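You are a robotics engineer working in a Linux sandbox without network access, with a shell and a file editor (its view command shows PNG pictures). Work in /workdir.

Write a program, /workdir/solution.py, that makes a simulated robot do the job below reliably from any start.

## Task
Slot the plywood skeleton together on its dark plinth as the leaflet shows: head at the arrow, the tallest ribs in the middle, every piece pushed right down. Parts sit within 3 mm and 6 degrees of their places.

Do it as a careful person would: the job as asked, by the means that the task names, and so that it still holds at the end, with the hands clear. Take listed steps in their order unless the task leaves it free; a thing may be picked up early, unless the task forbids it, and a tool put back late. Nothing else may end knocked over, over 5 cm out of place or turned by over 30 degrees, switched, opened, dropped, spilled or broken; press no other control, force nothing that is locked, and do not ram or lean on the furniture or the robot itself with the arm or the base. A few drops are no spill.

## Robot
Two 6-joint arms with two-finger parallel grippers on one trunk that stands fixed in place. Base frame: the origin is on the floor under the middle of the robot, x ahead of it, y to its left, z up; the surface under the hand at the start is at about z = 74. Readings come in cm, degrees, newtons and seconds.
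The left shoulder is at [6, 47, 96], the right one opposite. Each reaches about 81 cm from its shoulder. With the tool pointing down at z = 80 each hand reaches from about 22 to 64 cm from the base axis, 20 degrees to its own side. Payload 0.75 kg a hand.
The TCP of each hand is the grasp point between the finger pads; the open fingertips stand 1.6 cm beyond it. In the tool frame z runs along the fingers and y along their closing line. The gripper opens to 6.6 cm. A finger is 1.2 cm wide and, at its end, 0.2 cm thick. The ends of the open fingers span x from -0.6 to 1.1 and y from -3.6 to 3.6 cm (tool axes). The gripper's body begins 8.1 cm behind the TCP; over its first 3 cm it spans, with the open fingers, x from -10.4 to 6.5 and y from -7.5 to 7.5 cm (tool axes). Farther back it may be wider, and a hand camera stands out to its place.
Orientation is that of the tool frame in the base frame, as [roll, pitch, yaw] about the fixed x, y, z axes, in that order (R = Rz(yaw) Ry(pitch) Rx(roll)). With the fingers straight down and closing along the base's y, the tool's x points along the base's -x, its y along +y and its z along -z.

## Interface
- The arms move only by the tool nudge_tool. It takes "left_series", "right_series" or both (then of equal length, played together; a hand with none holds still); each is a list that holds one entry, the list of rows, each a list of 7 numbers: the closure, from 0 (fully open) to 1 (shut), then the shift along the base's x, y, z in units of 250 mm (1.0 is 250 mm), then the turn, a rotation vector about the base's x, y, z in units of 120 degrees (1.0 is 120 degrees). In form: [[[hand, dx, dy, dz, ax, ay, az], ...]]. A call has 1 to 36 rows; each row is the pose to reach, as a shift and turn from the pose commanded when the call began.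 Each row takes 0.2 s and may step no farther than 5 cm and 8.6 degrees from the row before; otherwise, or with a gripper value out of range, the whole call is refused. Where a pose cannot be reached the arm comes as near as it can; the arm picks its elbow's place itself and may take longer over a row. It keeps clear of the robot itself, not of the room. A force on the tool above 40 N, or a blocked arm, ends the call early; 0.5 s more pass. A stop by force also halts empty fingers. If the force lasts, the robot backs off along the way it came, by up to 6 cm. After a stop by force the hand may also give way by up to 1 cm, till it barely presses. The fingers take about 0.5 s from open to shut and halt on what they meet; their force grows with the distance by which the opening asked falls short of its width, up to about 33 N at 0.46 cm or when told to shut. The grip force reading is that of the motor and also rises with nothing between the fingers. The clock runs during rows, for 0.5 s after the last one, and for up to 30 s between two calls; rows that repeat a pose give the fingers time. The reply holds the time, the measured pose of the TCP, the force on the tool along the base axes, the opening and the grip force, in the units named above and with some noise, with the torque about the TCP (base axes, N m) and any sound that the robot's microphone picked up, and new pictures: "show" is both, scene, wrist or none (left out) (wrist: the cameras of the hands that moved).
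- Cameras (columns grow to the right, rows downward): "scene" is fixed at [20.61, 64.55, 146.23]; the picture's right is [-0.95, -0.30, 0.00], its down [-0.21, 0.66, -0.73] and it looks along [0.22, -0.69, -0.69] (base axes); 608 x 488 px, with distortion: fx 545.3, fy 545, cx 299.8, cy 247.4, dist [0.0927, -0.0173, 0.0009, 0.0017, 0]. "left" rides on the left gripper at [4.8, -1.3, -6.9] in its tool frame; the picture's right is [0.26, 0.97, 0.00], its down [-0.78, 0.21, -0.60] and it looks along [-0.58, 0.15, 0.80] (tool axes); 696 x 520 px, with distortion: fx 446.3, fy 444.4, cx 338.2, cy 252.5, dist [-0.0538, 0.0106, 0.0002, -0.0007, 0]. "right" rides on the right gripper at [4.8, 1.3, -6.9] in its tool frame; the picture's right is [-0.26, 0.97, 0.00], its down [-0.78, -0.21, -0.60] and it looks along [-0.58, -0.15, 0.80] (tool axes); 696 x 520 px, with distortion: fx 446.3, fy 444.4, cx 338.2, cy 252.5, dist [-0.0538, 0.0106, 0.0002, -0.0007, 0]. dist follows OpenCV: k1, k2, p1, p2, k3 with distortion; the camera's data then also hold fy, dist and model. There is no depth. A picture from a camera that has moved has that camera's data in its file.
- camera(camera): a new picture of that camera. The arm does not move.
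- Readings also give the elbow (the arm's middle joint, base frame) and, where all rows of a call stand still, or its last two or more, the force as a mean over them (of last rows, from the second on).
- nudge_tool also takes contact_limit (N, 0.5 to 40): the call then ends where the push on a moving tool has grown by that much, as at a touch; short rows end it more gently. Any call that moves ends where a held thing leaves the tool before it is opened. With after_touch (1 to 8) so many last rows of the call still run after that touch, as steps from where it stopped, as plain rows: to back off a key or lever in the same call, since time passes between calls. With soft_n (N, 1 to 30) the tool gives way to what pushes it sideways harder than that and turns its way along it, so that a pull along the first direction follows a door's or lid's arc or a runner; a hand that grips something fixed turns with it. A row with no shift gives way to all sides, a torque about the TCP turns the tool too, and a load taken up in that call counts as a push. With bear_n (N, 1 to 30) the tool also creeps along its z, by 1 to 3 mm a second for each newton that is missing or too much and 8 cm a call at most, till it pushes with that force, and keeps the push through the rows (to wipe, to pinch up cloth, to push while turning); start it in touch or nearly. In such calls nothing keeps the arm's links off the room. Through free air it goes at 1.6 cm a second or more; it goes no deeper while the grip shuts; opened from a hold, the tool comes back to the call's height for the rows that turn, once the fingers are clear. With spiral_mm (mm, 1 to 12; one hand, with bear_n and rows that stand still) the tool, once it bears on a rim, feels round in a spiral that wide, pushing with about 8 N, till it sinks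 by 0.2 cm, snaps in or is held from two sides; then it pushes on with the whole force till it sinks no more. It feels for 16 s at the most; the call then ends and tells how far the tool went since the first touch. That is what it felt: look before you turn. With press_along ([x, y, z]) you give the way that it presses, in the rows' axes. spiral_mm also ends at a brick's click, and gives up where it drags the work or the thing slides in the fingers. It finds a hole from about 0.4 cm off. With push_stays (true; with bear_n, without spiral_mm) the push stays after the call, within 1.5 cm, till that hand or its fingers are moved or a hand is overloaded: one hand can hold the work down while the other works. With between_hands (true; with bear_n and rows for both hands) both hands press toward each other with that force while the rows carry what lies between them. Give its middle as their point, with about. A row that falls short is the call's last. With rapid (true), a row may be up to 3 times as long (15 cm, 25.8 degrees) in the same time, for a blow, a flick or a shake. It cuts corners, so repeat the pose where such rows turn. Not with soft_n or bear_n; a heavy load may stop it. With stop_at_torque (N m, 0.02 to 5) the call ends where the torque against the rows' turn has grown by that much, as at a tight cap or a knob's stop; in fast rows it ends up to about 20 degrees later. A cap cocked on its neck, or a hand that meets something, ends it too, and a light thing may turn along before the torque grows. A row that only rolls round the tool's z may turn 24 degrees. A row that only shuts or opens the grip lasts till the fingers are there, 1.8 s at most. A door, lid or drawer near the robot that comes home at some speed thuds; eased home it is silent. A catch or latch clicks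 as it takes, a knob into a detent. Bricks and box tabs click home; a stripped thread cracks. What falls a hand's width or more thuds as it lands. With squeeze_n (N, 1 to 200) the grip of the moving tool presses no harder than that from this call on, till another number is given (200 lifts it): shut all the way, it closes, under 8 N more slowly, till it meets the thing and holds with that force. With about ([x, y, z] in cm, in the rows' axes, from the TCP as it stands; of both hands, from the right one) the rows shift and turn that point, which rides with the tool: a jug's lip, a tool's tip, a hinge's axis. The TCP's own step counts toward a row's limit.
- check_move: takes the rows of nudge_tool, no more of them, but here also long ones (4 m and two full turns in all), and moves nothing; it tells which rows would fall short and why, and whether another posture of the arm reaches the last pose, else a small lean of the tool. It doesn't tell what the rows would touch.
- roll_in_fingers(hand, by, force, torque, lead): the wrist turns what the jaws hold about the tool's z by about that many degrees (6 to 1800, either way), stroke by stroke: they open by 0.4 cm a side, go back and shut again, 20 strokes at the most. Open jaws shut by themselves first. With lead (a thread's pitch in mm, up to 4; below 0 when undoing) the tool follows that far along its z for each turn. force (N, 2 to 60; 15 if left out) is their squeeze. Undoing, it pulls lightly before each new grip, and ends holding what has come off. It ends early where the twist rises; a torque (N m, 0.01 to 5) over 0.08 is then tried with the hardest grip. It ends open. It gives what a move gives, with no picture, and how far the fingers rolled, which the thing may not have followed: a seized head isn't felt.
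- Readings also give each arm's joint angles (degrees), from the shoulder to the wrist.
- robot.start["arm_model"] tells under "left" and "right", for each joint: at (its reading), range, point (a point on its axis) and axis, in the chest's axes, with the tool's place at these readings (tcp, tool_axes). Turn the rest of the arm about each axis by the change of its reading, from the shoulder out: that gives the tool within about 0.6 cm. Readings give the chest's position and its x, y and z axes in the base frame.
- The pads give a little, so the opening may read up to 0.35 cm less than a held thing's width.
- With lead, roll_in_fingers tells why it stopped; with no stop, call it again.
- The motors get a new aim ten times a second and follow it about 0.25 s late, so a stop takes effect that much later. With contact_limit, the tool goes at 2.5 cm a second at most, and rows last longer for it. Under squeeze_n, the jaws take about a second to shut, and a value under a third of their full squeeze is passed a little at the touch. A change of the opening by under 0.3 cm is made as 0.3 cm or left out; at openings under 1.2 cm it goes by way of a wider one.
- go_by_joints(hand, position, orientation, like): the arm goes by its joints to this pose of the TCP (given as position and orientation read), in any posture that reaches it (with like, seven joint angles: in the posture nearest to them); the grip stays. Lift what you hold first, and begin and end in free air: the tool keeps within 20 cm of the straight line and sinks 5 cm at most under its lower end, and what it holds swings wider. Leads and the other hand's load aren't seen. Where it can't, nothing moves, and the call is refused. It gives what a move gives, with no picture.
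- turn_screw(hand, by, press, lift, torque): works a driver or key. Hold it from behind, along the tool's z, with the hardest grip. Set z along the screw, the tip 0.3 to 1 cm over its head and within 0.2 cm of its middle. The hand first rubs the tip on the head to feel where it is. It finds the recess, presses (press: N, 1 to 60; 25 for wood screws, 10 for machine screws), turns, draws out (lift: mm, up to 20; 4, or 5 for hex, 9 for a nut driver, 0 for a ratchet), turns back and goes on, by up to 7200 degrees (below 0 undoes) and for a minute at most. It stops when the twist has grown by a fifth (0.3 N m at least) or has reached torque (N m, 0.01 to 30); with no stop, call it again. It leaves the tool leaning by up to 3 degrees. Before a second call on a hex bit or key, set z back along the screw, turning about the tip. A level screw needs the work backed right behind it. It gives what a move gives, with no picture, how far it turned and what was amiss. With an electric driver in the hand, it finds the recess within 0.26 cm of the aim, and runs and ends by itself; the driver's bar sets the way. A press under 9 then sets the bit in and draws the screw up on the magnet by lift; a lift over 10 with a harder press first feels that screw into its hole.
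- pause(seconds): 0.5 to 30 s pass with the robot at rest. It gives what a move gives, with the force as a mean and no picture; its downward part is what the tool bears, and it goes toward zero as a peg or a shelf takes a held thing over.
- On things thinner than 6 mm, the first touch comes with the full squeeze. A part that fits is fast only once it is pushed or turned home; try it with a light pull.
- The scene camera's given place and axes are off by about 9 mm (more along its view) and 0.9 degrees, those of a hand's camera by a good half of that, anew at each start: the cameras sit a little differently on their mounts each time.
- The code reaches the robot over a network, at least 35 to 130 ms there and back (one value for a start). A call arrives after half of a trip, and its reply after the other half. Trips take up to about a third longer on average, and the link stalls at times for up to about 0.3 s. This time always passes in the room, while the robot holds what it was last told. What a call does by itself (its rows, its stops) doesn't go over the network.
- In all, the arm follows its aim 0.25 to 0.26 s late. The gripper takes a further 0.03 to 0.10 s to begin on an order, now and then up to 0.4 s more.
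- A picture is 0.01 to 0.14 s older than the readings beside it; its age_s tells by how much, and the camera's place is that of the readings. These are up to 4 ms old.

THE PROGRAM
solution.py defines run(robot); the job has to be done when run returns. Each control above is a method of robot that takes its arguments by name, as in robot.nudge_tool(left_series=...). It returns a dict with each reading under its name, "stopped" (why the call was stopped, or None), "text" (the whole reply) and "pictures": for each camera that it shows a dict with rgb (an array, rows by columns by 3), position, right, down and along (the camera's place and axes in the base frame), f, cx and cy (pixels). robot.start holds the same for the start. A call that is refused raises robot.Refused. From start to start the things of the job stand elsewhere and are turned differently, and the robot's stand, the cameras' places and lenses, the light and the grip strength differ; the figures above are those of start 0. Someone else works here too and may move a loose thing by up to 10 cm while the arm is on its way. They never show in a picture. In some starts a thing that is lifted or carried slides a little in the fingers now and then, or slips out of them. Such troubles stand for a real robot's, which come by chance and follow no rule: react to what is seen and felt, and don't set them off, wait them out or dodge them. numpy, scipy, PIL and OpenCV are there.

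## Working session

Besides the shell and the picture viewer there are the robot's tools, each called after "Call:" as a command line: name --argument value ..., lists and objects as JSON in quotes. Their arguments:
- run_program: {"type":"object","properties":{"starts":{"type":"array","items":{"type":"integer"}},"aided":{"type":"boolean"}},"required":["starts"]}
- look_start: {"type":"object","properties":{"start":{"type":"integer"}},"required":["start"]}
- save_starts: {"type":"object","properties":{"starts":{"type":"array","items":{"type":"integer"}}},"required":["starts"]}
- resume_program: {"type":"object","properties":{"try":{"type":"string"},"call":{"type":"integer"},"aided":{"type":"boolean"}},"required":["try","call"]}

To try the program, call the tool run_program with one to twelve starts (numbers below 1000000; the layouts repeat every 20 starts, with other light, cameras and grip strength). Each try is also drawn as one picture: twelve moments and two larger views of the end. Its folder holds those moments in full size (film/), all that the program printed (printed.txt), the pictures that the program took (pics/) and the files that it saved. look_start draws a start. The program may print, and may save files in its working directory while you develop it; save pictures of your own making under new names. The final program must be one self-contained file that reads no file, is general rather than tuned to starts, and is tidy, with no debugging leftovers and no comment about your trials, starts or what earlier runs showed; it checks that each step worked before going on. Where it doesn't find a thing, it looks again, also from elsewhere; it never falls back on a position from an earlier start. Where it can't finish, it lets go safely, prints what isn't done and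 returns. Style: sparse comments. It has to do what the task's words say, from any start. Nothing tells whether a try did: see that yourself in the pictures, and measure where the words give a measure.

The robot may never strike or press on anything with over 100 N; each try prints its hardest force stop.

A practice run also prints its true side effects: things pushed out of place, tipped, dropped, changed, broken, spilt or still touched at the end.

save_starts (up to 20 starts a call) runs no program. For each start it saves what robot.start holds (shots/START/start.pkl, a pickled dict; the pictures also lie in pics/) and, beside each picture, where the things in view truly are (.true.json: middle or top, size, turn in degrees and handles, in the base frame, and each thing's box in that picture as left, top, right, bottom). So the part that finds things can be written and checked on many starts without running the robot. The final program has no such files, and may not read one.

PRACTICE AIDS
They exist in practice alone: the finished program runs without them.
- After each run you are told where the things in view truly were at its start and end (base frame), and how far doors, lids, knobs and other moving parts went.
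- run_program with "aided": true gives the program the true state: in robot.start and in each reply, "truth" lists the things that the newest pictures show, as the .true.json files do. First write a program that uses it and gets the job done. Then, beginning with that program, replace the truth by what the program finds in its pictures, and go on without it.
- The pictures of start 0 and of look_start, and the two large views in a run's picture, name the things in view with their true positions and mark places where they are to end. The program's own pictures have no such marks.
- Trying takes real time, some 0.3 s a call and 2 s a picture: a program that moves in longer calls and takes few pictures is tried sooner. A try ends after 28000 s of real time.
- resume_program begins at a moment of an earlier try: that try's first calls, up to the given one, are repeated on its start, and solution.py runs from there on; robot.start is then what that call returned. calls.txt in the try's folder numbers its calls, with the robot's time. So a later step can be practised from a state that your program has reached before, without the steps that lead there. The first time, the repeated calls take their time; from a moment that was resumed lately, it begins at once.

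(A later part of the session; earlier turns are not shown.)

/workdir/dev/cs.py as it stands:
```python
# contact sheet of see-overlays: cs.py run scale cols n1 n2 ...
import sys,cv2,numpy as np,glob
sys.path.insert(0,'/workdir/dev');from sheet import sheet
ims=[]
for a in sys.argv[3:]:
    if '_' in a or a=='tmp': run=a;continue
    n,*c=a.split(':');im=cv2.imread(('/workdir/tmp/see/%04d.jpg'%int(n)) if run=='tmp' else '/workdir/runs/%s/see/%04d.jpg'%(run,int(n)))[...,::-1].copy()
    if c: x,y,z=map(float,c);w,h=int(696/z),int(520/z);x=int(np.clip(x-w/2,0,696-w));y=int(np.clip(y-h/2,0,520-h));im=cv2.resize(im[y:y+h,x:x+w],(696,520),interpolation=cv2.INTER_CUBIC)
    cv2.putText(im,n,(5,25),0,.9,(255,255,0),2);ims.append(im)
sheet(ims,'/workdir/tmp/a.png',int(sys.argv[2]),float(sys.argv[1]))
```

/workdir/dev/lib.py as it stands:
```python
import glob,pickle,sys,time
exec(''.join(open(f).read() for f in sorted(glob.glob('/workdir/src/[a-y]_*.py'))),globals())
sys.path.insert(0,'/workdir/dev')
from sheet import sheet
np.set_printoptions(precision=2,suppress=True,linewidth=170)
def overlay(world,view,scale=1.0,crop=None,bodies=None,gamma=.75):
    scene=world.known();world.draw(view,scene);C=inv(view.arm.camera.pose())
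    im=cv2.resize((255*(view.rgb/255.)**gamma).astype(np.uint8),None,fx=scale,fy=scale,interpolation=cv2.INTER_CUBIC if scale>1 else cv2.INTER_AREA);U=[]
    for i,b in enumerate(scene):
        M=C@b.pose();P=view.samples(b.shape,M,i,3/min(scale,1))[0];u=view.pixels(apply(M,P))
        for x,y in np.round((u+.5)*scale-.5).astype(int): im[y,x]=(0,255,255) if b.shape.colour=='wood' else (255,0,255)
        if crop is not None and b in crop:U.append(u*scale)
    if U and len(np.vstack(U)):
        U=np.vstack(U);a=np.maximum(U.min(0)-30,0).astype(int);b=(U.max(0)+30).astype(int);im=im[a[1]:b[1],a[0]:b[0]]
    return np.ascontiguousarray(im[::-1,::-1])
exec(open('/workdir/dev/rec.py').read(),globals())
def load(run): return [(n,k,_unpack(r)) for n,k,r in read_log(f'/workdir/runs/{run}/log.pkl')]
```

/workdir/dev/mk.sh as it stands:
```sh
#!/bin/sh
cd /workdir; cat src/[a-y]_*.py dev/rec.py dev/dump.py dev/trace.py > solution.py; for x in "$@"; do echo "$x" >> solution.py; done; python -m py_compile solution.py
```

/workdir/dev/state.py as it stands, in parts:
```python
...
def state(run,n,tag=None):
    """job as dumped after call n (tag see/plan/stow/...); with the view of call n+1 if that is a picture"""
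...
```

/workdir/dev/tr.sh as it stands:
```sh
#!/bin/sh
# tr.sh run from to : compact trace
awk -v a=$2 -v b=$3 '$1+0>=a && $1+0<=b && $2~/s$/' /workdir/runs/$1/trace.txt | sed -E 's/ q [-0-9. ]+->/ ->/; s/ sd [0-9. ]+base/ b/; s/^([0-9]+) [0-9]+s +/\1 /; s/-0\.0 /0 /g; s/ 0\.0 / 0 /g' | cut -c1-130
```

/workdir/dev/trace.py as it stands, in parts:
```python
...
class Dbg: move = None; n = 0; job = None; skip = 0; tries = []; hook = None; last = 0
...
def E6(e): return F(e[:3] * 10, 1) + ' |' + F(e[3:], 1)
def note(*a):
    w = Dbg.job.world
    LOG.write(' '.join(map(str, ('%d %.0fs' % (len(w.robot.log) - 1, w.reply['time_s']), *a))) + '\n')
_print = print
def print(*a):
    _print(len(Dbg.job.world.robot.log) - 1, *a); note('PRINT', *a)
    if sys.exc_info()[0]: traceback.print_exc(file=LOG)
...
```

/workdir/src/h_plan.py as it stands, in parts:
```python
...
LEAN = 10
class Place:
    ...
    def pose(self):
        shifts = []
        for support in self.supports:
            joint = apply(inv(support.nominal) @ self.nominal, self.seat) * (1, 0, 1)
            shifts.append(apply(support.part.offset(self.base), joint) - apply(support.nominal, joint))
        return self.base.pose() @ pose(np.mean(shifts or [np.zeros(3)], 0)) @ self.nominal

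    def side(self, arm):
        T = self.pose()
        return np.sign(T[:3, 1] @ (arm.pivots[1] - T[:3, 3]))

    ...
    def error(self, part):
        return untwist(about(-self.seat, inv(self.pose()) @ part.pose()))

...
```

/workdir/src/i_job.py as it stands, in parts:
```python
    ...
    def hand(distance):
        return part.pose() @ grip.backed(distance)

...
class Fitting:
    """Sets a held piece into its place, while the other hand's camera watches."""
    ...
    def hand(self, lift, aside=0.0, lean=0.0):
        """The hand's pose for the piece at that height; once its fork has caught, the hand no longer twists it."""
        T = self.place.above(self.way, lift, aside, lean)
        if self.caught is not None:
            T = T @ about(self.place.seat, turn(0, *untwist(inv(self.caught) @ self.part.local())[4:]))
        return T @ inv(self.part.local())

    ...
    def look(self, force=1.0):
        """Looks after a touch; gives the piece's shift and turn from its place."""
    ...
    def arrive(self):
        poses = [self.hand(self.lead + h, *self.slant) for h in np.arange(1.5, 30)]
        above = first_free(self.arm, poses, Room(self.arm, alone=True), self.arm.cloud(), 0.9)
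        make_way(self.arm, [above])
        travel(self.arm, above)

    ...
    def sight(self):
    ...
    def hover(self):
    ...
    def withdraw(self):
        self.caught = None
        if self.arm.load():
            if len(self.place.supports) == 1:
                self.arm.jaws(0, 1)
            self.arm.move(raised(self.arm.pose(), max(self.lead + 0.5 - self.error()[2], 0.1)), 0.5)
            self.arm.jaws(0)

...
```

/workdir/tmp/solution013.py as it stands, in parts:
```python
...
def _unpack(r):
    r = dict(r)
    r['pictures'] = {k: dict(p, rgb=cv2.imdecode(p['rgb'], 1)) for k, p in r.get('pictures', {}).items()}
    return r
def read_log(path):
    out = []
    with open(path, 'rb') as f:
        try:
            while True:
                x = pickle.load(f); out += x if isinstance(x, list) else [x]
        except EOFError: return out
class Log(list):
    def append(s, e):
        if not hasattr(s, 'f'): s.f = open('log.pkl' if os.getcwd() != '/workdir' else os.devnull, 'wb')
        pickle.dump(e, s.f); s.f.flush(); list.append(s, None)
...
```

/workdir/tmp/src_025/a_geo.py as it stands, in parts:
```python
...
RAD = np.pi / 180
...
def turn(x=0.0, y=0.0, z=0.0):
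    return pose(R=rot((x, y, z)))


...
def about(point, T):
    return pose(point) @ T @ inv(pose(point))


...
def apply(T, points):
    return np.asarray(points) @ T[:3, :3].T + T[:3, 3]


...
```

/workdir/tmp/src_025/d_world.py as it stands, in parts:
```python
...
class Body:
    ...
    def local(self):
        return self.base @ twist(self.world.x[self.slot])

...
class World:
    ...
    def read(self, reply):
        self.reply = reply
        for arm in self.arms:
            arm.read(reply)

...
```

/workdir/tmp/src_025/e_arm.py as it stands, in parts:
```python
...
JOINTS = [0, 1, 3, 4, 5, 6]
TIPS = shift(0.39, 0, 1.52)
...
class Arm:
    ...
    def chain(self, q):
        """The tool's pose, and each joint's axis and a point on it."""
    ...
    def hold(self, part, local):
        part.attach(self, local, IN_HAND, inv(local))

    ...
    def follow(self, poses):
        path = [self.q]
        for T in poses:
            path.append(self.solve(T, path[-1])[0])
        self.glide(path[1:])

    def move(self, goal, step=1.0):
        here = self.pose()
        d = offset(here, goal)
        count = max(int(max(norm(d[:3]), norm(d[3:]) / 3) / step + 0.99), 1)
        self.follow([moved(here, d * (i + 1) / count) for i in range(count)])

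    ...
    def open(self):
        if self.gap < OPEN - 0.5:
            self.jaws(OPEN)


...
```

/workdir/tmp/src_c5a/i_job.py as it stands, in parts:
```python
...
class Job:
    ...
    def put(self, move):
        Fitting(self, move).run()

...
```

```bash
cd /workdir && dev/tr.sh 026_start67 60 200 | cut -c1-170 | grep -v "mv1 " | head -120
```

```text
61 see r 99 err 0.4 1.2 7.8 |-11.6 0.1 0.5 b 42.28 5.95 -96.4
62 mv6 lag -0.3 -1.4 1.7 -> -0.3 -0.1 2.2 |0.0 0.1 0.1
63 see r 98 err -0.7 0.9 1.7 |1.7 0.5 0.1 b 42.27 5.97 -96.3
64 mv2 lag 0.4 0.5 2.5 -> 0.2 0.6 -0.5 |0.0 0.2 0.2
67 see r 99 err 0.2 -0.2 0 |0.5 0 -0.2 b 42.29 5.99 -96.3
67 PICK pair of legs L w0.6(0.0,4.2)t20 c0.6
71 see l 7-999---9
77 gap 0.51 0.3 0 -0.1 |0.0 0.1 0.0
77 PUT plinth 9.0 0.0
78 mv11 lag 0.1 -0.5 -0.3 -> 0.1 -3.2 24.1 |-10.0 0 -0.0
79 vantage yaw 111 dip 42 dist 28 of 15
80 see l 9-8 err 0.4 -2.8 21.7 |-10.2 -0.3 -0.3 b 42.24 6.02 -96.3
81 see r 999 err 0.5 -2.8 21.6 |-10.2 -0.1 -0.3 b 42.26 6.01 -96.4
83 see l 9-8 err 1.2 -5.0 16.9 |-10.1 -0.3 0 b 42.25 6.01 -96.4
84 see r 999 err 1.2 -5.0 16.9 |-10.1 -0.3 0 b 42.24 6.00 -96.4
90 mv5 lag 0.6 -4.2 3.6 -> 1.2 -0.3 8.7 |-10.3 -0.2 -0.2
91 see r 989 err 0.9 0 8.4 |-10.8 0 -0.4 b 42.22 6.01 -96.4
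92 mv6 lag 3.2 -0.6 8.5 -> 3.5 0.3 8.6 |-0.2 -0.5 -0.3
93 see r 999 err 3.2 1.2 8.7 |0.9 -0.1 -0.1 b 42.21 5.98 -96.3
94 mv2 lag 1.2 0.2 -1.6 -> 4.4 1.6 12.4 |0.9 -0.2 -0.2
96 vantage yaw 51 dip 42 dist 34 of 15
97 see l 9-7 err 5.7 0.1 16.2 |0.3 -0.4 0 b 42.24 6.02 -96.6
98 see r 9X8 err 5.8 0.1 16.3 |0.3 -0.3 0 b 42.22 5.99 -96.5
99 mv4 lag 0.4 1.3 -2.4 -> 0.2 -1.3 11.6 |-9.8 0.1 0.2
100 see l 9-8 err -0.2 -1.6 11.4 |-9.8 0.1 0 b 42.22 6.00 -96.4
101 see r 9X9 err -0.1 -1.6 11.3 |-9.8 0.1 0 b 42.20 6.01 -96.4
107 mv5 lag 0.5 -3.0 3.5 -> 0.9 0.8 8.6 |-10.5 -0.1 -0.0
108 see r 9X9 err 1.6 1.4 7.6 |-11.0 -0.4 -0.1 b 42.20 5.95 -96.5
109 mv6 lag 3.7 -1.7 8.1 -> 4.6 -1.0 8.3 |-0.4 -0.8 -0.1
110 see r 9X9 err 4.4 0.3 8.2 |1.0 -0.5 0 b 42.21 5.93 -96.5
111 mv2 lag 0.2 -1.4 -1.1 -> 4.7 -0.9 12.9 |1.2 -0.4 -0.0
113 vantage yaw 91 dip 58 dist 41 of 15
114 see l 9-7 err 5.6 -3.5 17.2 |0.3 -0.4 0.2 b 42.21 6.03 -96.4
115 see r 9-9 err 5.3 -3.4 17.6 |0.1 -0.2 0.2 b 42.22 6.01 -96.4
116 mv4 lag 0 0.6 0.4 -> -0.1 -1.9 14.6 |-9.6 -0.1 0.0
117 see l 9-8 err -0.4 -2.1 14.2 |-9.6 0 0 b 42.23 6.01 -96.4
118 see r 9-9 err -0.3 -2.1 14.4 |-9.7 0.2 -0.1 b 42.21 6.01 -96.4
122 mv5 lag -0.2 -2.9 3.2 -> 0.3 0.7 8.3 |-10.6 -0.3 -0.0
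123 see r 9-8 err 0.2 0.6 8.3 |-11.1 -0.1 0.2 b 42.20 6.00 -96.4
124 mv6 lag 3.2 -1.4 8.5 -> 3.9 -0.6 8.6 |-0.4 -0.5 -0.1
125 see r 9-8 err 3.3 0.9 8.5 |1.1 -0.4 -0.6 b 42.21 5.98 -96.4
126 mv2 lag -0.5 0.1 -2.5 -> 2.8 1.1 11.5 |1.3 -0.3 -0.7
128 mv4 lag -0.4 1.8 -1.8 -> -0.6 -0.9 12.4 |-9.8 0.1 0.1
129 see l 9-7 err -0.5 -2.0 12.4 |-10.5 0.1 0.6 b 42.22 5.99 -96.4
130 see r 9-8 err -0.5 -1.9 12.6 |-10.5 0.4 0.6 b 42.23 5.99 -96.4
134 mv5 lag 0.6 -3.6 3.6 -> 1.1 0.3 8.7 |-10.4 -0.2 -0.1
135 see r 9-9 err 0.9 -0.1 8.7 |-11.0 -0.1 -0.4 b 42.25 5.99 -96.4
136 mv6 lag 2.7 -2.5 8.9 -> 3.6 -1.5 9.0 |-0.3 -0.8 -0.3
137 see r 9-8 err 3.1 -0.1 8.2 |0.5 -0.1 -0.6 b 42.22 5.97 -96.4
138 mv2 lag 1.3 -3.0 2.3 -> 4.9 -3.0 16.3 |0.4 -0.2 -0.7
140 mv4 lag 0.2 1.0 -1.7 -> 0 -1.9 12.4 |-10.0 0.2 0.3
141 see l 9-7 err -0.1 -3.0 12.8 |-10.4 0.3 0.8 b 42.22 5.98 -96.4
142 see r 998 err -0.2 -2.8 13.1 |-10.5 0.4 0.8 b 42.23 5.98 -96.4
143 mv5 lag 0.5 -3.3 3.7 -> 1.0 0.4 8.8 |-10.6 -0.1 0.1
144 see r 999 err 0.7 0.5 8.0 |-11.1 0.4 0 b 42.25 5.94 -96.4
145 mv6 lag 3.4 -0.5 8.0 -> 3.8 0.3 8.1 |-0.4 -0.5 -0.3
146 see r 9-8 err 3.2 1.4 8.0 |0.5 0 -0.6 b 42.26 5.94 -96.4
147 mv2 lag -0.7 0.7 0 -> 2.6 2.1 14.1 |0.6 -0.2 -0.5
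149 vantage yaw 11 dip 42 dist 41 of 15
150 see l 9-7 err 3.2 -0.1 18.7 |0 -0.4 -0.1 b 42.29 6.01 -96.6
151 see r 988 err 3.3 -0.1 18.8 |-0.2 -0.4 -0.2 b 42.22 5.98 -96.5
152 mv4 lag 0.8 2.3 -1.7 -> 0.4 -0.3 12.4 |-9.9 0.1 0.3
153 see l 9-8 err 0.2 -0.3 12.0 |-9.8 0.2 0.3 b 42.23 5.98 -96.5
154 see r 989 err -0.2 -0.3 12.4 |-9.9 0.2 0.3 b 42.24 6.01 -96.5
157 mv5 lag -1.1 -3.1 2.9 -> -0.6 0.5 8.0 |-10.5 -0.2 0.1
158 see r 999 err -0.1 0.3 8.0 |-10.6 -0.8 0.3 b 42.29 5.99 -96.5
159 mv6 lag 1.1 -1.9 8.9 -> 2.0 -1.4 8.9 |-0.6 -0.7 -0.2
160 see r 997 err 2.0 -0.9 9.3 |0.2 -0.7 -0.1 b 42.26 6.00 -96.6
163 mv4 lag -0.5 1.4 -1.5 -> -0.6 -1.3 12.4 |-9.8 0 0.0
164 see l 9-8 err -1.0 -1.7 11.9 |-10.2 0.4 -0.2 b 42.26 6.00 -96.5
165 see r 989 err -1.1 -1.7 12.0 |-10.3 0.5 -0.1 b 42.25 6.00 -96.5
170 mv5 lag -1.3 -2.4 3.8 -> -0.9 1.2 8.9 |-10.5 -0.1 0.3
171 see r 988 err 0.6 0.6 8.5 |-11.5 -1.1 0.2 b 42.26 5.98 -96.6
172 mv6 lag 2.2 -1.1 8.1 -> 2.7 -0.3 8.2 |-0.4 -0.6 -0.3
173 see r 987 err 2.1 0.8 8.6 |1.3 -0.1 -0.1 b 42.28 5.97 -96.6
174 mv2 lag -0.1 0.1 -0.4 -> 2.0 1.0 13.6 |1.4 -0.1 -0.1
176 mv4 lag 1.1 1.7 -2.3 -> 0.8 -0.7 11.7 |-9.6 0.1 0.1
177 see l 9-8 err 0.2 -1.1 11.7 |-10.1 0.2 -0.1 b 42.28 5.97 -96.6
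178 see r 989 err 0 -1.0 12.0 |-10.1 0.2 0 b 42.28 5.97 -96.6
180 mv5 lag -0.2 -2.8 3.5 -> 0.3 0.8 8.6 |-10.7 -0.3 0.0
181 see r 999 err 0.8 0 8.4 |-11.1 -0.5 0.1 b 42.29 5.98 -96.6
182 mv6 lag 1.5 -1.2 8.5 -> 1.9 -0.4 8.5 |-0.4 -0.4 -0.3
183 see r 988 err 2.0 0.5 8.8 |0.9 -0.1 -0.4 b 42.28 5.98 -96.6
184 mv2 lag -0.1 -0.5 1.2 -> 2.2 0 15.2 |0.9 -0.4 -0.3
185 PRINT Trouble: the pair of legs does not go in.
185 STOW
186 PUT rack 0 10.8
188 mv10 lag -1.4 0.9 -1.5 -> -1.5 -1.6 22.5 |-9.8 0 0.1
189 vantage yaw 84 dip 42 dist 34 of 13
190 see l 79---9-8 err -1.7 -2.5 24.9 |-10.8 -0.1 0.2 b 27.24 -13.46 -1.7
191 see r 989999-9 err -1.6 -2.6 24.5 |-10.8 0 0.2 b 27.27 -13.47 -1.7
192 mv2 lag 0.4 0.3 1.8 -> 0.6 -2.5 15.3 |-10.2 -0.3 0.1
193 see l 89---9-8 err 0.5 -2.7 15.4 |-10.2 -0.3 0.2 b 27.27 -13.46 -1.7
194 see r 989999-8 err 0.8 -2.8 15.0 |-10.2 -0.2 0.2 b 27.26 -13.45 -1.6
200 mv5 lag 0.9 -3.0 2.4 -> 1.2 0.6 6.9 |-10.6 -0.3 -0.1
```

```bash
cd /workdir && cat > tmp/legs.py <<'EOF'
import glob,re,sys
for pat in sys.argv[1:]:
  for d in sorted(glob.glob('/workdir/runs/'+pat)):
    L=open(d+'/trace.txt').read().split('\n');cur='';put=''
    for i,l in enumerate(L):
        if ' PICK ' in l and 'note(' not in l: cur=l.split('PICK ')[1]
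        if ' PUT ' in l and 'note(' not in l: put=l.split('PUT ')[1]
        if cur.startswith('pair') and put.startswith('plinth') and ' mv5 ' in l and ' see ' in L[i+1]:
            g=lambda s:s.split(' err ')[1].split(' sd')[0]
            lag=lambda s:s.split(' lag ')[1].split(' q ')[0]
            if abs(float(g(L[i+1]).split('|')[1].split()[0]))<7: continue
            j=i+2;ex=''
            while ' mv1 ' in L[j] and ' see ' in L[j+1]: ex+=' +push '+g(L[j+1]).split('|')[0];j+=2
            r=(lag(L[j])+' > '+g(L[j+1])) if ' mv6 ' in L[j] else 'abort'
            ok=r!='abort' and float(g(L[j+1]).split()[2])<6
            print(d[-2:],cur[13],put[7:9],'OK ' if ok else '-- ',lag(l).ljust(15),g(L[i+1]).ljust(30),ex,'  ',r)
EOF
python tmp/legs.py '025*' '026*'
```

```text
47 L -9 OK  -1.2 -2.9 2.8   -0.8 0.5 7.8 |-11.5 -0.2 0.5       -0.4 -0.1 0.9 > -0.4 1.4 1.2 |1.2 0.5 0.3
47 L 9. OK  -0.7 -3.8 2.8   0.4 -0.8 8.3 |-11.4 -0.7 -0.4   +push -0.7 0.2 8.8     -0.6 -1.5 0.6 > -0.3 0.6 0.9 |0.4 0.2 -0.2
48 L -9 OK  0.5 -4.0 3.1    1.0 -0.7 8.3 |-11.4 -0.2 0.0    +push -0.3 0.4 7.3     -0.0 -1.5 0.4 > 0.8 -2.0 0.9 |-1.2 -0.6 -0.6
48 R 9. --  0.7 3.1 3.1     -0.2 0.2 8.5 |10.9 0.7 0.3         1.6 1.8 8.4 > 0.0 -0.3 7.8 |-1.1 2.0 0.1
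48 R 9. OK  1.2 2.9 3.6     0.8 -0.9 8.4 |10.2 -0.2 0.5        -0.3 -0.3 0.4 > -0.0 -0.3 0.6 |0.7 -0.5 0.8
49 R 9. OK  -0.0 3.4 2.2    0.4 -0.9 7.4 |10.0 -0.5 0.3        0.6 -0.2 -0.1 > 0.1 -0.4 -0.1 |0.8 0.3 -0.1
49 R -9 OK  0.3 3.5 2.9     0.0 -1.1 8.3 |9.8 -0.2 0.3         0.2 0.1 0.1 > 0.4 -1.8 -0.5 |-0.0 -0.3 0.7
51 R 9. OK  -0.7 3.1 2.5    -0.4 -1.1 8.0 |10.1 0.0 -0.0       0.2 0.7 0.4 > 0.4 -0.8 0.1 |-0.8 -0.1 0.3
51 R -9 OK  0.1 3.3 3.4     0.9 0.3 9.2 |10.9 -0.1 0.1         -0.1 1.0 1.0 > -0.4 0.4 0.5 |0.7 0.1 0.5
52 R 9. OK  -0.4 3.5 2.8    0.1 -0.6 8.3 |10.1 -0.0 -0.3       -0.6 0.2 0.4 > -0.7 -1.1 -0.1 |0.3 0.3 -0.9
52 L -9 OK  0.3 -3.6 3.6    -1.1 -0.3 9.3 |-11.2 -0.1 0.2      -0.9 -1.1 0.8 > -0.4 -0.2 0.4 |-0.1 -0.1 -0.0
59 R 9. --  0.7 3.6 3.9     1.6 -1.0 9.1 |9.8 0.2 -0.8         2.1 1.3 8.0 > 1.9 -1.6 8.6 |-1.8 0.2 -1.0
59 R 9. OK  0.4 3.7 2.8     1.4 0.8 8.1 |12.3 -0.1 0.5      +push 0.5 -0.8 6.9     -0.2 1.2 0.0 > -0.0 -0.6 0.3 |-1.3 -0.3 -0.1
59 R -9 OK  -0.4 3.4 3.0    -0.2 0.2 8.4 |10.2 0.1 -0.1        -0.6 0.5 0.5 > -0.4 -0.2 0.3 |0.9 -0.2 0.3
61 R 9. OK  0.7 3.3 2.3     0.5 -1.1 7.7 |10.2 0.4 -0.7        0.4 0.2 1.1 > -0.0 -1.0 0.8 |-0.2 0.1 0.1
61 R -9 --  -1.4 3.1 3.5    -1.3 -0.6 9.1 |11.3 -0.3 0.0       1.9 2.6 8.8 > 1.6 -0.9 9.0 |-2.8 0.3 -0.2
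61 R -9 OK  -1.1 3.3 3.2    -0.8 -0.2 8.3 |10.4 -0.1 -0.0      1.9 0.8 4.6 > -0.3 -0.4 4.2 |0.5 2.3 0.1
62 R 9. OK  -0.2 3.9 3.0    -0.5 -0.8 7.5 |9.3 0.1 -0.0        -0.4 0.1 0.1 > -0.3 -0.7 -0.1 |0.5 0.0 -0.0
62 L -9 OK  -0.1 -3.4 3.2   0.6 0.3 8.3 |-10.8 -1.0 0.2        0.4 -0.6 0.9 > 3.1 4.6 0.3 |1.7 -3.0 4.8
63 L -9 OK  0.2 -3.1 3.1    0.1 -0.5 8.3 |-11.6 -0.3 0.2       -0.0 0.0 0.3 > -0.2 -0.1 0.8 |-0.3 0.1 0.4
63 R 9. --  0.0 3.4 2.9     0.4 -0.3 8.2 |10.7 -0.1 0.1        0.5 2.3 7.8 > 1.2 -0.3 8.3 |-2.2 -1.1 -0.3
63 R 9. --  0.1 2.2 2.2     -0.2 -0.9 7.6 |10.7 -0.5 0.6       2.8 1.0 6.9 > 0.4 -0.4 6.9 |0.0 3.3 0.0
63 R 9. OK  -0.2 3.4 2.6    -0.2 -0.3 7.9 |10.5 0.2 0.1        -0.1 0.4 0.0 > 0.1 0.1 0.2 |0.3 -0.1 0.0
64 L -9 OK  -0.6 -3.3 2.4   -0.4 -0.1 8.3 |-10.5 -0.1 0.1      0.2 -0.8 0.6 > 0.1 -0.3 0.6 |-0.1 0.4 0.5
64 L 9. --  0.4 -3.1 2.3    0.6 0.5 8.3 |-10.2 -0.3 -0.5       3.2 -1.6 9.6 > 3.1 0.7 8.9 |0.5 -0.3 0.2
64 L 9. --  0.6 -3.4 3.7    1.0 0.1 8.7 |-11.0 -0.1 -0.3       4.5 -1.7 9.3 > 4.3 0.3 9.7 |1.1 -0.4 0.7
64 L 9. OK  0.6 -3.5 3.0    1.5 0.8 7.8 |-10.6 -0.2 0.1        0.5 0.3 -0.1 > 0.1 0.2 -0.1 |-0.3 -0.1 0.3
65 R 9. OK  -0.1 3.7 2.5    0.1 -0.2 8.1 |10.2 0.4 -0.3        -0.3 0.4 0.3 > -0.4 -0.6 0.3 |0.1 0.1 -0.3
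65 L -9 OK  -0.7 -3.1 2.4   -0.5 -0.1 7.9 |-11.4 -0.3 -0.1     0.1 -1.0 1.3 > 0.2 -0.4 1.7 |0.7 -0.5 -0.7
66 R 9. OK  -0.0 3.7 2.7    0.3 -1.3 7.6 |9.3 0.3 -0.7         -0.1 -0.3 -0.1 > -0.3 -0.2 0.0 |0.9 0.1 -0.0
66 L -9 OK  -0.6 -3.4 3.3   1.7 0.7 9.8 |-10.7 -2.9 0.5        -0.1 -0.6 1.3 > -2.2 0.1 0.5 |-0.1 0.6 0.1
67 L -9 OK  0.5 -5.7 3.3    1.1 -2.0 8.7 |-11.1 0.2 0.2     +push 0.4 1.2 7.8     -0.3 -1.4 1.7 > -0.7 0.9 1.7 |1.7 0.5 0.1
67 L 9. --  0.6 -4.2 3.6    0.9 0.0 8.4 |-10.8 0.0 -0.4        3.2 -0.6 8.5 > 3.2 1.2 8.7 |0.9 -0.1 -0.1
67 L 9. --  0.5 -3.0 3.5    1.6 1.4 7.6 |-11.0 -0.4 -0.1       3.7 -1.7 8.1 > 4.4 0.3 8.2 |1.0 -0.5 -0.0
67 L 9. --  -0.2 -2.9 3.2   0.2 0.6 8.3 |-11.1 -0.1 0.2        3.2 -1.4 8.5 > 3.3 0.9 8.5 |1.1 -0.4 -0.6
67 L 9. --  0.6 -3.6 3.6    0.9 -0.1 8.7 |-11.0 -0.1 -0.4      2.7 -2.5 8.9 > 3.1 -0.1 8.2 |0.5 -0.1 -0.6
67 L 9. --  0.5 -3.3 3.7    0.7 0.5 8.0 |-11.1 0.4 -0.0        3.4 -0.5 8.0 > 3.2 1.4 8.0 |0.5 -0.0 -0.6
67 L 9. --  -1.1 -3.1 2.9   -0.1 0.3 8.0 |-10.6 -0.8 0.3       1.1 -1.9 8.9 > 2.0 -0.9 9.3 |0.2 -0.7 -0.1
67 L 9. --  -1.3 -2.4 3.8   0.6 0.6 8.5 |-11.5 -1.1 0.2        2.2 -1.1 8.1 > 2.1 0.8 8.6 |1.3 -0.1 -0.1
67 L 9. --  -0.2 -2.8 3.5   0.8 -0.0 8.4 |-11.1 -0.5 0.1       1.5 -1.2 8.5 > 2.0 0.5 8.8 |0.9 -0.1 -0.4
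67 R 9. OK  -0.5 3.3 3.2    0.1 -0.9 8.3 |9.5 -0.3 -0.0        0.7 0.6 0.2 > 0.4 -1.1 0.4 |-0.9 -0.2 -0.1
68 L -9 OK  -0.7 -3.1 2.2   -1.0 0.5 7.8 |-11.4 -0.1 0.4       -0.1 -0.6 0.2 > 0.4 -0.7 0.0 |-0.2 -0.1 -0.3
68 R 9. OK  -0.2 3.5 2.9    -0.3 -0.4 8.1 |10.9 -0.3 0.1       0.4 0.1 -0.1 > 0.3 -0.6 -0.3 |0.3 -0.2 -0.0
```

```bash
cd /workdir && python dev/cs.py 1 2 025_start51 9000 9001 9002 9003
```

```text
(no output)
```

View /workdir/tmp/a.png

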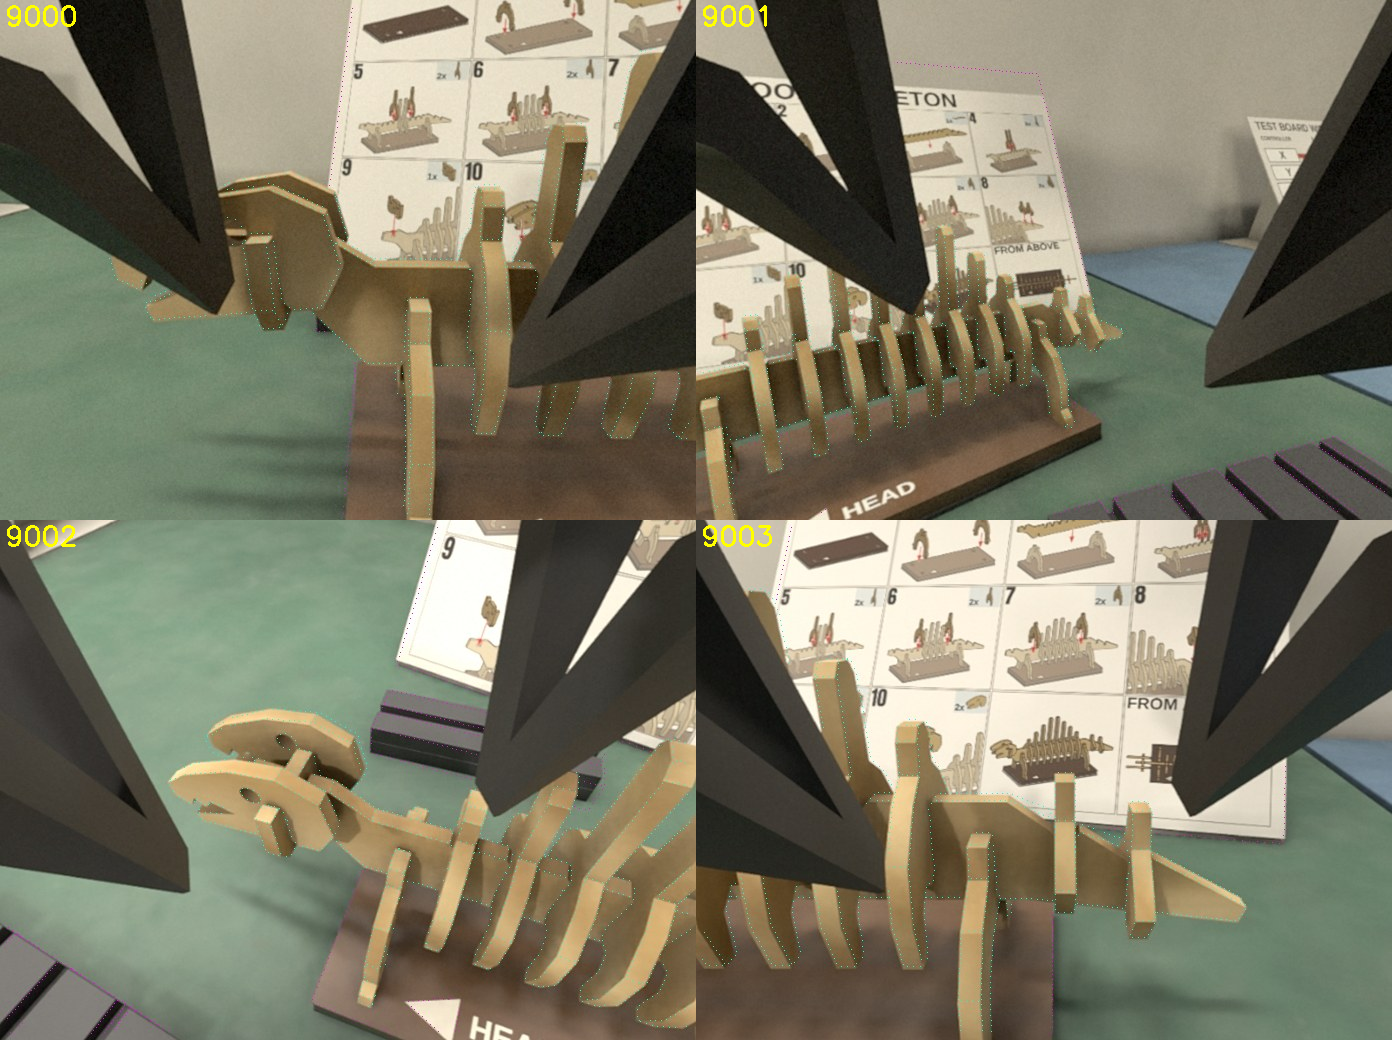

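```bash
cd /workdir && cat > tmp/t2.py <<'EOF'
exec(open('/workdir/dev/state.py').read())
import re
K=np.array([43,265,227,10,37,10.])
rows=[]
for pat in ('023*','024*','025*','026*'):
  for d in sorted(glob.glob('/workdir/runs/'+pat)):
    L=open(d+'/trace.txt').read().split('\n');log=None
    for i,l in enumerate(L):
        if ' PICK ' in l and 'note(' not in l: cur=l.split('PICK ')[1];side='left' if ' L ' in cur else 'right'
        if ' mv6 ' in l and cur.startswith('pair'):
            lag=np.array(l.split(' lag ')[1].split(' q ')[0].split(),float)
            if lag[2]<6: continue
            n=int(l.split()[0])
            if log is None:
                log=read_log(d+'/log.pkl')
                class Rb: start=_unpack(log[0][2])
                w=World(Rb)
            a=w.arms[side=='right'];q=np.array(log[n][2][side+'_joint angles'])[JOINTS]
            T,axes,piv=a.chain(q);p=apply(T@TIPS,(0,0,0))+(0,0,-4.2)
            J=np.cross(axes,p-piv).T/100;Jh=np.cross(axes,apply(T@TIPS,(0,0,0))-piv).T/100
            C=J@np.diag(1/K)@J.T*1000
            dq=np.array(l.split(' q ')[1].split(' -> ')[0].split(),float)
            F=np.linalg.lstsq(J.T/K[:,None],dq*RAD,rcond=None)[0]
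            print(d[-2:],n,side[0],'lag',lag,'dq',dq,'Cz',C[2].round(2),'Cy',C[1].round(2),'F',F.round(1))
EOF
python tmp/t2.py
```

```text
16 82 l lag [ 2.9 -0.8  8.5] dq [-0.2 -0.5 -0.7  0.   0.7  0.1] Cz [ 0.88 -0.68  1.67] Cy [ 5.22  7.12 -0.68] F [-1.5  1.6  6.2]
16 94 l lag [ 2.8 -0.7  8.3] dq [-0.3 -0.7 -0.2  0.3  0.2 -0.5] Cz [ 0.9  -0.66  1.67] Cy [ 5.19  7.09 -0.66] F [-0.9  0.7  4.7]
16 104 l lag [ 2.6 -1.4  8.6] dq [-0.1 -0.6 -0.6 -0.1  0.6  0. ] Cz [ 0.91 -0.68  1.68] Cy [ 5.16  7.08 -0.68] F [-1.4  1.5  6.5]
16 114 l lag [ 2.8 -1.   8.4] dq [-0.1 -0.5 -0.7 -0.2  0.8  0.4] Cz [ 0.97 -0.62  1.68] Cy [ 5.16  7.05 -0.62] F [-1.6  1.7  6.4]
16 127 l lag [ 3.4 -2.3  9.1] dq [-0.1 -0.4 -1.1 -0.1  0.9  0.5] Cz [ 0.97 -0.67  1.69] Cy [ 5.11  7.01 -0.67] F [-1.9  1.9  7.2]
18 86 r lag [1.8 2.2 7.9] dq [ 0.  -0.8  0.  -0.2 -0.1 -0.6] Cz [1.88 0.39 2.24] Cy [-4.28  6.37  0.39] F [-0.9 -0.5  2.4]
18 102 r lag [4.4 2.3 9. ] dq [-0.2 -0.6 -0.6 -0.1  0.2 -0.4] Cz [1.85 0.43 2.26] Cy [-4.28  6.41  0.43] F [-1.  -0.9  2.2]
20 97 l lag [ 1.2 -2.7  9.8] dq [ 0.2 -0.6 -0.7 -0.2  0.7 -0.2] Cz [ 1.75 -0.18  2.2 ] Cy [ 5.58  7.52 -0.18] F [-2.1  1.4  4.9]
23 63 l lag [-0.  -1.8  8.3] dq [ 0.  -1.  -0.1  0.4  0.6 -0.2] Cz [ 0.61 -0.58  1.15] Cy [ 3.65  6.66 -0.58] F [-1.4  1.   8.7]
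27 137 l lag [ 1.5 -1.8  8.8] dq [-0.  -0.8 -0.2  0.   0.2 -0.1] Cz [ 1.74 -0.55  2.32] Cy [ 5.16  5.63 -0.55] F [-1.   0.8  2.9]
39 80 r lag [5.4 0.5 8.9] dq [-0.5 -0.4 -0.9  0.2  0.4 -0.7] Cz [1.25 0.51 2.01] Cy [-5.77  6.17  0.51] F [-0.9 -1.1  3. ]
39 97 r lag [4.2 1.3 8.7] dq [-0.3 -0.5 -0.6  0.2  0.2 -0.5] Cz [1.26 0.56 2.02] Cy [-5.68  6.11  0.56] F [-0.8 -0.7  3. ]
39 111 r lag [1.5 1.5 8.9] dq [ 0.  -1.1  0.5 -0.3 -0.3 -0.4] Cz [1.33 0.56 2.04] Cy [-5.54  5.98  0.56] F [-0.3 -0.   3.7]
39 122 r lag [0.8 2.  8.6] dq [ 0.1 -0.9  0.3 -0.4 -0.2  0.3] Cz [1.45 0.53 2.1 ] Cy [-5.45  5.89  0.53] F [-0.3  0.1  3.4]
39 135 r lag [1.9 1.3 9. ] dq [-0.1 -0.8 -0.2 -0.1  0.3 -0.3] Cz [1.49 0.54 2.13] Cy [-5.41  5.87  0.54] F [-1.1 -1.1  3.7]
39 149 r lag [2.5 3.1 9.1] dq [ 0.  -0.3 -1.1 -0.2  0.7  0. ] Cz [1.52 0.57 2.16] Cy [-5.34  5.83  0.57] F [-1.5 -1.7  4.4]
48 86 r lag [1.6 1.8 8.4] dq [ 0.1 -0.8 -0.  -0.3  0.1 -0.2] Cz [1.58 0.31 1.9 ] Cy [-4.8   6.25  0.31] F [-0.9 -0.4  3.7]
59 57 r lag [2.1 1.3 8. ] dq [-0.1 -0.9 -0.   0.1  0.1  0.1] Cz [0.74 0.56 1.25] Cy [-3.83  7.07  0.56] F [-0.6 -0.3  6.4]
61 81 r lag [1.9 2.6 8.8] dq [ 0.1 -0.2 -1.2 -0.2  1.1 -0.2] Cz [1.92 0.29 2.27] Cy [-5.    6.07  0.29] F [-2.2 -2.2  4.3]
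63 85 r lag [0.5 2.3 7.8] dq [ 0.2 -0.7 -0.2 -0.2  0.2  0.2] Cz [0.7  0.76 1.64] Cy [-5.22  6.69  0.76] F [-0.6 -0.7  5.5]
63 98 r lag [2.8 1.  6.9] dq [-0.1 -0.4 -0.6 -0.1  0.5 -0.2] Cz [0.66 0.84 1.65] Cy [-5.19  6.76  0.84] F [-0.9 -1.3  5.4]
64 81 l lag [ 3.2 -1.6  9.6] dq [-0.  -0.7 -0.4 -0.4  0.2  0. ] Cz [ 1.6  -0.4   2.17] Cy [ 5.53  7.46 -0.4 ] F [-1.1  0.8  4.3]
64 98 l lag [ 4.5 -1.7  9.3] dq [-0.  -0.3 -1.  -0.6  0.6  0.2] Cz [ 1.66 -0.38  2.21] Cy [ 5.52  7.44 -0.38] F [-1.5  1.3  4.6]
67 92 l lag [ 3.2 -0.6  8.5] dq [-0.2 -0.5 -0.5 -0.1  0.5 -0.6] Cz [ 1.76 -0.55  2.34] Cy [ 5.18  5.68 -0.55] F [-1.3  1.6  2.7]
67 109 l lag [ 3.7 -1.7  8.1] dq [-0.1 -0.5 -0.5 -0.3  0.1 -0.2] Cz [ 1.77 -0.56  2.37] Cy [ 5.18  5.66 -0.56] F [-0.6  0.6  2.5]
67 124 l lag [ 3.2 -1.4  8.5] dq [-0.2 -0.5 -0.5  0.   0.3 -0.4] Cz [ 1.78 -0.58  2.38] Cy [ 5.11  5.62 -0.58] F [-0.9  1.1  2.1]
67 136 l lag [ 2.7 -2.5  8.9] dq [ 0.  -0.5 -0.7 -0.3  0.4 -0.3] Cz [ 1.8  -0.59  2.4 ] Cy [ 5.07  5.59 -0.59] F [-1.3  1.3  3.5]
67 145 l lag [ 3.4 -0.5  8. ] dq [-0.3 -0.7 -0.   0.1 -0.  -0.6] Cz [ 1.82 -0.6   2.42] Cy [ 5.    5.56 -0.6 ] F [-0.5  0.7  1.1]
67 159 l lag [ 1.1 -1.9  8.9] dq [ 0.1 -0.9  0.2 -0.2 -0.1 -0. ] Cz [ 1.81 -0.62  2.42] Cy [ 4.97  5.53 -0.62] F [-0.7  0.3  2.5]
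67 172 l lag [ 2.2 -1.1  8.1] dq [-0.1 -0.8  0.1 -0.2 -0.  -0.3] Cz [ 1.83 -0.58  2.41] Cy [ 5.02  5.55 -0.58] F [-0.6  0.6  2.1]
67 182 l lag [ 1.5 -1.2  8.5] dq [-0.1 -0.8 -0.   0.   0.2 -0.4] Cz [ 1.8  -0.62  2.4 ] Cy [ 4.98  5.54 -0.62] F [-1.   1.1  2.3]
```

```bash
cd /workdir && cat > tmp/x_legs.py <<'EOF'
def _mortise(self, variant):
    def glide(*stations, along=0.0):
        self.arm.follow([pose(self.place.pose()[:3, 0] * along * min(1, (i + 1) / 2)) @ self.hand(self.lead + z, y, lean) for i, (y, z, lean) in enumerate(stations)])
    glide(*((y, z, LEAN) for y, z in ((-0.28, 0.1), (-0.26, -0.15), (-0.1, -0.3), (0.15, -0.4), (0.4, -0.45))))
    push = 0.4
    while (error := self.look())[1] < -0.07 and error[2] > self.lead - 0.25 and push < 1:
        push += 0.3
        glide((push, -0.45, LEAN))
    if variant == 0:
        glide(*((push * k, z, lean) for k, z, lean in ((1, -0.5, 8), (0.9, -0.55, 6), (0.8, -0.6, 4), (0.7, -0.7, 2), (0.5, -0.8, 0), (0.2, -0.9, 0))))
    else:
        glide(*((push, -0.45, lean) for lean in (8, 6, 4, 2, 0)), (push, -0.6, 0), (0.7 * push, -0.75, 0), (0.2 * push, -0.9, 0), along=-error[0] * (variant == 2))
    e = self.look()
    _print('v%d' % variant, E6(error), ' > ', E6(e))
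def _test(self):
    self.arm.hold(self.part, self.part.local() @ self.move.flip); Dbg.move = self.move; Dbg.tries.append(['p', 0])
    self.arrive(); self.sight()
    for k in range(15):
        self.hover(); _mortise(self, k % 3); self.withdraw()
    raise KeyboardInterrupt
Fitting.run = _test
_r2 = run
def run(robot):
    try: _r2(robot)
    except KeyboardInterrupt: pass
EOF
dev/mk.sh "RESUME=('026_start67',67)" "$(cat tmp/x_legs.py)"; grep -n "PICK pair" runs/026_start64/trace.txt runs/024_start39/trace.txt runs/023_start16/trace.txt runs/026_start63/trace.txt; sed -n 66,69p runs/026_start67/calls.txt | cut -c1-150; cat dev/dump.py
```

```text
runs/026_start64/trace.txt:8:38 94s PICK pair of legs L w0.6(0.0,4.2)t0 c0.1
runs/026_start64/trace.txt:26:61 149s PICK pair of legs L w0.6(0.0,4.2)t20 c0.5
runs/024_start39/trace.txt:5:38 88s PICK pair of legs R w0.6(0.0,4.2)t0 c0.1
runs/024_start39/trace.txt:22:60 142s PICK pair of legs R w0.6(0.0,4.2)t10 c0.7
runs/023_start16/trace.txt:5:40 96s PICK pair of legs R w0.6(0.0,4.2)t0 c0.2
runs/023_start16/trace.txt:22:63 161s PICK pair of legs L w0.6(0.0,4.2)t10 c0.2
runs/026_start63/trace.txt:8:39 92s PICK pair of legs L w0.6(0.0,4.2)t0 c0.2
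runs/026_start63/trace.txt:28:66 151s PICK pair of legs R w0.6(0.0,4.2)t5 c0.2
66 160.0 s nudge_tool
67 160.1 s camera
68 165.1 s nudge_tool
69 168.7 s nudge_tool

ARMSTATE = ('aim', 'aim_doubt', 'opening', 'mount_found', 'q')
def _every(job): w = job.world; return w.bodies + [w.table] + w.arms + [a.camera for a in w.arms]
def _dump(job, f, tag):
    w = job.world; every = _every(job); m = Dbg.move
    pickle.dump(dict(n=len(w.robot.log) - 1, tag=tag, x=w.x, P=w.P if tag != 'see' else w.P.astype(np.float32),
                     links=[(None if b.parent is None else every.index(b.parent), b.base, len(getattr(b.shape, 'grooves', []))) for b in w.bodies],
                     seated=[None if p.part is None else w.bodies.index(p.part) for p in job.places], arms=[{k: getattr(a, k) for k in ARMSTATE} for a in w.arms],
                     move=m and (w.bodies.index(m.part), m.arm.side)), f); f.flush()
def read_states(run):
    out = []
    with open(f'/workdir/runs/{run}/states.pkl', 'rb') as f:
        try:
            while True: out.append(pickle.load(f))
        except EOFError: return out
def _restore(job, S, reply):
    w = job.world; every = _every(job)
    for b, (par, base, g) in zip(w.bodies, S['links']):
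        b.parent, b.base = None if par is None else every[par], base
        if b.name == 'rack': b.shape = rack(g)
    for a, d in zip(w.arms, S['arms']): a.__dict__.update(d)
    w.read(reply)
    w.x = S['x'].copy(); P = S['P'].astype(float); e, V = np.linalg.eigh((P + P.T) / 2); w.P = (V * np.maximum(e, 0)) @ V.T
    for p, i in zip(job.places, S['seated']): p.part = None if i is None else w.bodies[i]
    job.held = S['move'] and w.bodies[S['move'][0]]
```

Call:
resume_program --try "026_start67" --call 67

```text
start 67: the program ran to its end; ended at 359 s after 190 calls; force stops 0; side effects: dn legs0 is still touched; picture: runs/027_start67/film.png
truly, at the start (base frame, cm): dark plinth middle [42.2, 5.4, 74.7], turned -97.0 degrees; pair of legs middle [28.3, 11.6, 78.0], turned -90.0 degrees; pair of legs middle [27.4, -3.0, 78.0], turned -93.0 degrees; backbone middle [55.4, 12.6, 77.0], turned -104.0 degrees; shortest rib middle [28.5, 29.6, 78.0], turned -90.0 degrees; short rib middle [26.7, -17.4, 78.9], turned -93.0 degrees; tall rib middle [28.4, 18.8, 79.8], turned -90.0 degrees; tallest rib middle [28.5, 36.8, 80.7], turned -90.0 degrees; tallest rib middle [27.0, -10.2, 80.7], turned -93.0 degrees; tall rib middle [26.5, -21.0, 79.8], turned -93.0 degrees; short rib middle [28.4, 22.4, 78.9], turned -90.0 degrees; shortest rib middle [28.4, 15.2, 78.0], turned -90.0 degrees; tail bone middle [28.5, 33.2, 76.5], turned -90.0 degrees; tail bone middle [26.9, -13.8, 76.5], turned -93.0 degrees; neck crosspiece middle [27.2, -6.6, 75.9], turned -93.0 degrees; skull half middle [28.4, 26.0, 76.3], turned 0.0 degrees
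truly, at the end (base frame, cm): dark plinth middle [42.2, 5.5, 74.7], turned -97.0 degrees; pair of legs middle [41.1, -3.5, 79.5], turned -97.0 degrees; pair of legs middle [43.4, 14.4, 78.0], turned -97.0 degrees; backbone middle [55.4, 12.6, 77.0], turned -104.0 degrees; shortest rib middle [28.5, 29.6, 78.0], turned -90.0 degrees; short rib middle [26.7, -17.4, 78.9], turned -93.0 degrees; tall rib middle [28.4, 18.8, 79.8], turned -90.0 degrees; tallest rib middle [28.5, 36.8, 80.7], turned -90.0 degrees; tallest rib middle [27.0, -10.2, 80.7], turned -93.0 degrees; tall rib middle [26.5, -21.0, 79.8], turned -93.0 degrees; short rib middle [28.4, 22.4, 78.9], turned -90.0 degrees; shortest rib middle [28.4, 15.2, 78.0], turned -90.0 degrees; tail bone middle [28.5, 33.2, 76.5], turned -90.0 degrees; tail bone middle [26.9, -13.8, 76.5], turned -93.0 degrees; neck crosspiece middle [27.2, -6.6, 75.9], turned -93.0 degrees; skull half middle [28.4, 26.0, 76.3], turned 0.0 degrees
v0 1.0 0.3 8.5 |-11.0 -0.1 -0.0  >  0.3 0.3 0.9 |0.1 -0.0 -0.5
v1 -0.3 0.4 8.5 |-11.2 -0.4 0.1  >  2.3 2.6 8.9 |1.1 -0.1 0.1
v2 1.0 0.1 8.5 |-11.3 -0.2 -0.0  >  1.6 1.2 8.9 |2.2 -0.2 0.3
v0 1.0 -0.2 8.5 |-11.3 -0.2 -0.2  >  2.3 0.6 9.1 |0.4 -0.1 -0.1
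v1 0.7 -0.4 8.2 |-11.2 -0.3 -0.1  >  1.8 1.4 9.1 |1.0 -0.3 0.2
v2 1.0 -0.3 8.6 |-11.4 -0.2 -0.2  >  1.5 0.9 9.1 |0.3 -0.4 -0.1
v0 -0.7 0.2 7.9 |-11.3 -0.2 0.0  >  1.2 -0.5 9.0 |0.2 -0.3 -0.3
v1 0.5 0.1 8.7 |-11.1 -0.1 -0.0  >  1.8 2.3 9.0 |1.5 -0.2 0.2
v2 0.8 -0.2 8.3 |-11.4 -0.2 -0.1  >  2.7 0.4 9.0 |0.7 -0.1 -0.5
v0 0.3 -0.3 8.7 |-11.5 -0.3 -0.2  >  0.8 -0.2 7.4 |0.7 -0.1 -0.2
v1 0.5 -0.4 8.2 |-11.4 -0.3 -0.1  >  -0.2 0.2 2.9 |-0.5 -0.2 -0.3
v2 -0.3 -0.3 8.0 |-11.1 -0.3 -0.1  >  0.4 0.1 0.1 |-0.2 -0.1 -0.0
v0 0.5 0.0 8.5 |-10.6 -0.2 -0.1  >  1.9 1.2 9.1 |1.6 -0.2 0.4
v1 0.1 -0.4 8.2 |-11.5 -0.4 -0.1  >  1.9 -0.1 9.1 |0.8 -0.1 -0.5
v2 0.9 0.1 8.4 |-11.2 -0.3 -0.1  >  -0.2 0.3 3.9 |0.4 0.1 -0.2
real 196 cpu 17 p15
```

```bash
cd /workdir && python - <<'EOF'
s=open('tmp/x_legs.py').read()
i=s.index('def _mortise');j=s.index('def _test')
s='''def _mortise(self, variant):
    def glide(*stations):
        c = self.place.pose()[:3, 3]
        self.arm.follow([about(c, turn(z=yaw)) @ self.hand(self.lead + z, y, lean) for y, z, lean, yaw in stations])
    glide(*((y, z, LEAN, 0) for y, z in ((-0.28, 0.1), (-0.26, -0.15), (-0.1, -0.3), (0.15, -0.4), (0.4, -0.45))))
    push = 0.4
    while (error := self.look())[1] < -0.07 and error[2] > self.lead - 0.25 and push < 1:
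        push += 0.3
        glide((push, -0.45, LEAN, 0))
    sweep = (0.6, 1.2, 0.8, 0.4, 0, -0.4, -0.8, -1.2, -0.8, -0.4, 0)
    end = [(0.6 * push, -0.75, 0, 0), (0.2 * push, -0.9, 0, 0)]
    if variant == 0:
        glide(*((push, -0.5, 8, yaw) for yaw in sweep))
        mid = self.look()
        glide(*((push, -0.55, lean, 0) for lean in (6, 4, 2, 0)), *end)
    elif variant == 1:
        mid = error
        glide(*((push, -0.5, lean, yaw) for lean, yaw in zip(np.linspace(9, 3, 11), sweep)), (push, -0.6, 0, 0), *end)
    else:
        push += 0.3
        glide(*((push, -0.5, 8, yaw) for yaw in sweep))
        mid = self.look()
        glide(*((push, -0.6, lean, 0) for lean in (6, 4, 2, 0)), *end)
    e = self.look()
    _print('v%d' % variant, E6(error), ' > ', E6(mid), ' > ', E6(e))
'''+s[j:]
open('tmp/x_legs.py','w').write(s.replace('range(15)','range(18)'))
EOF
dev/mk.sh "RESUME=('026_start67',67)" "$(cat tmp/x_legs.py)"
```

```text
(no output)
```

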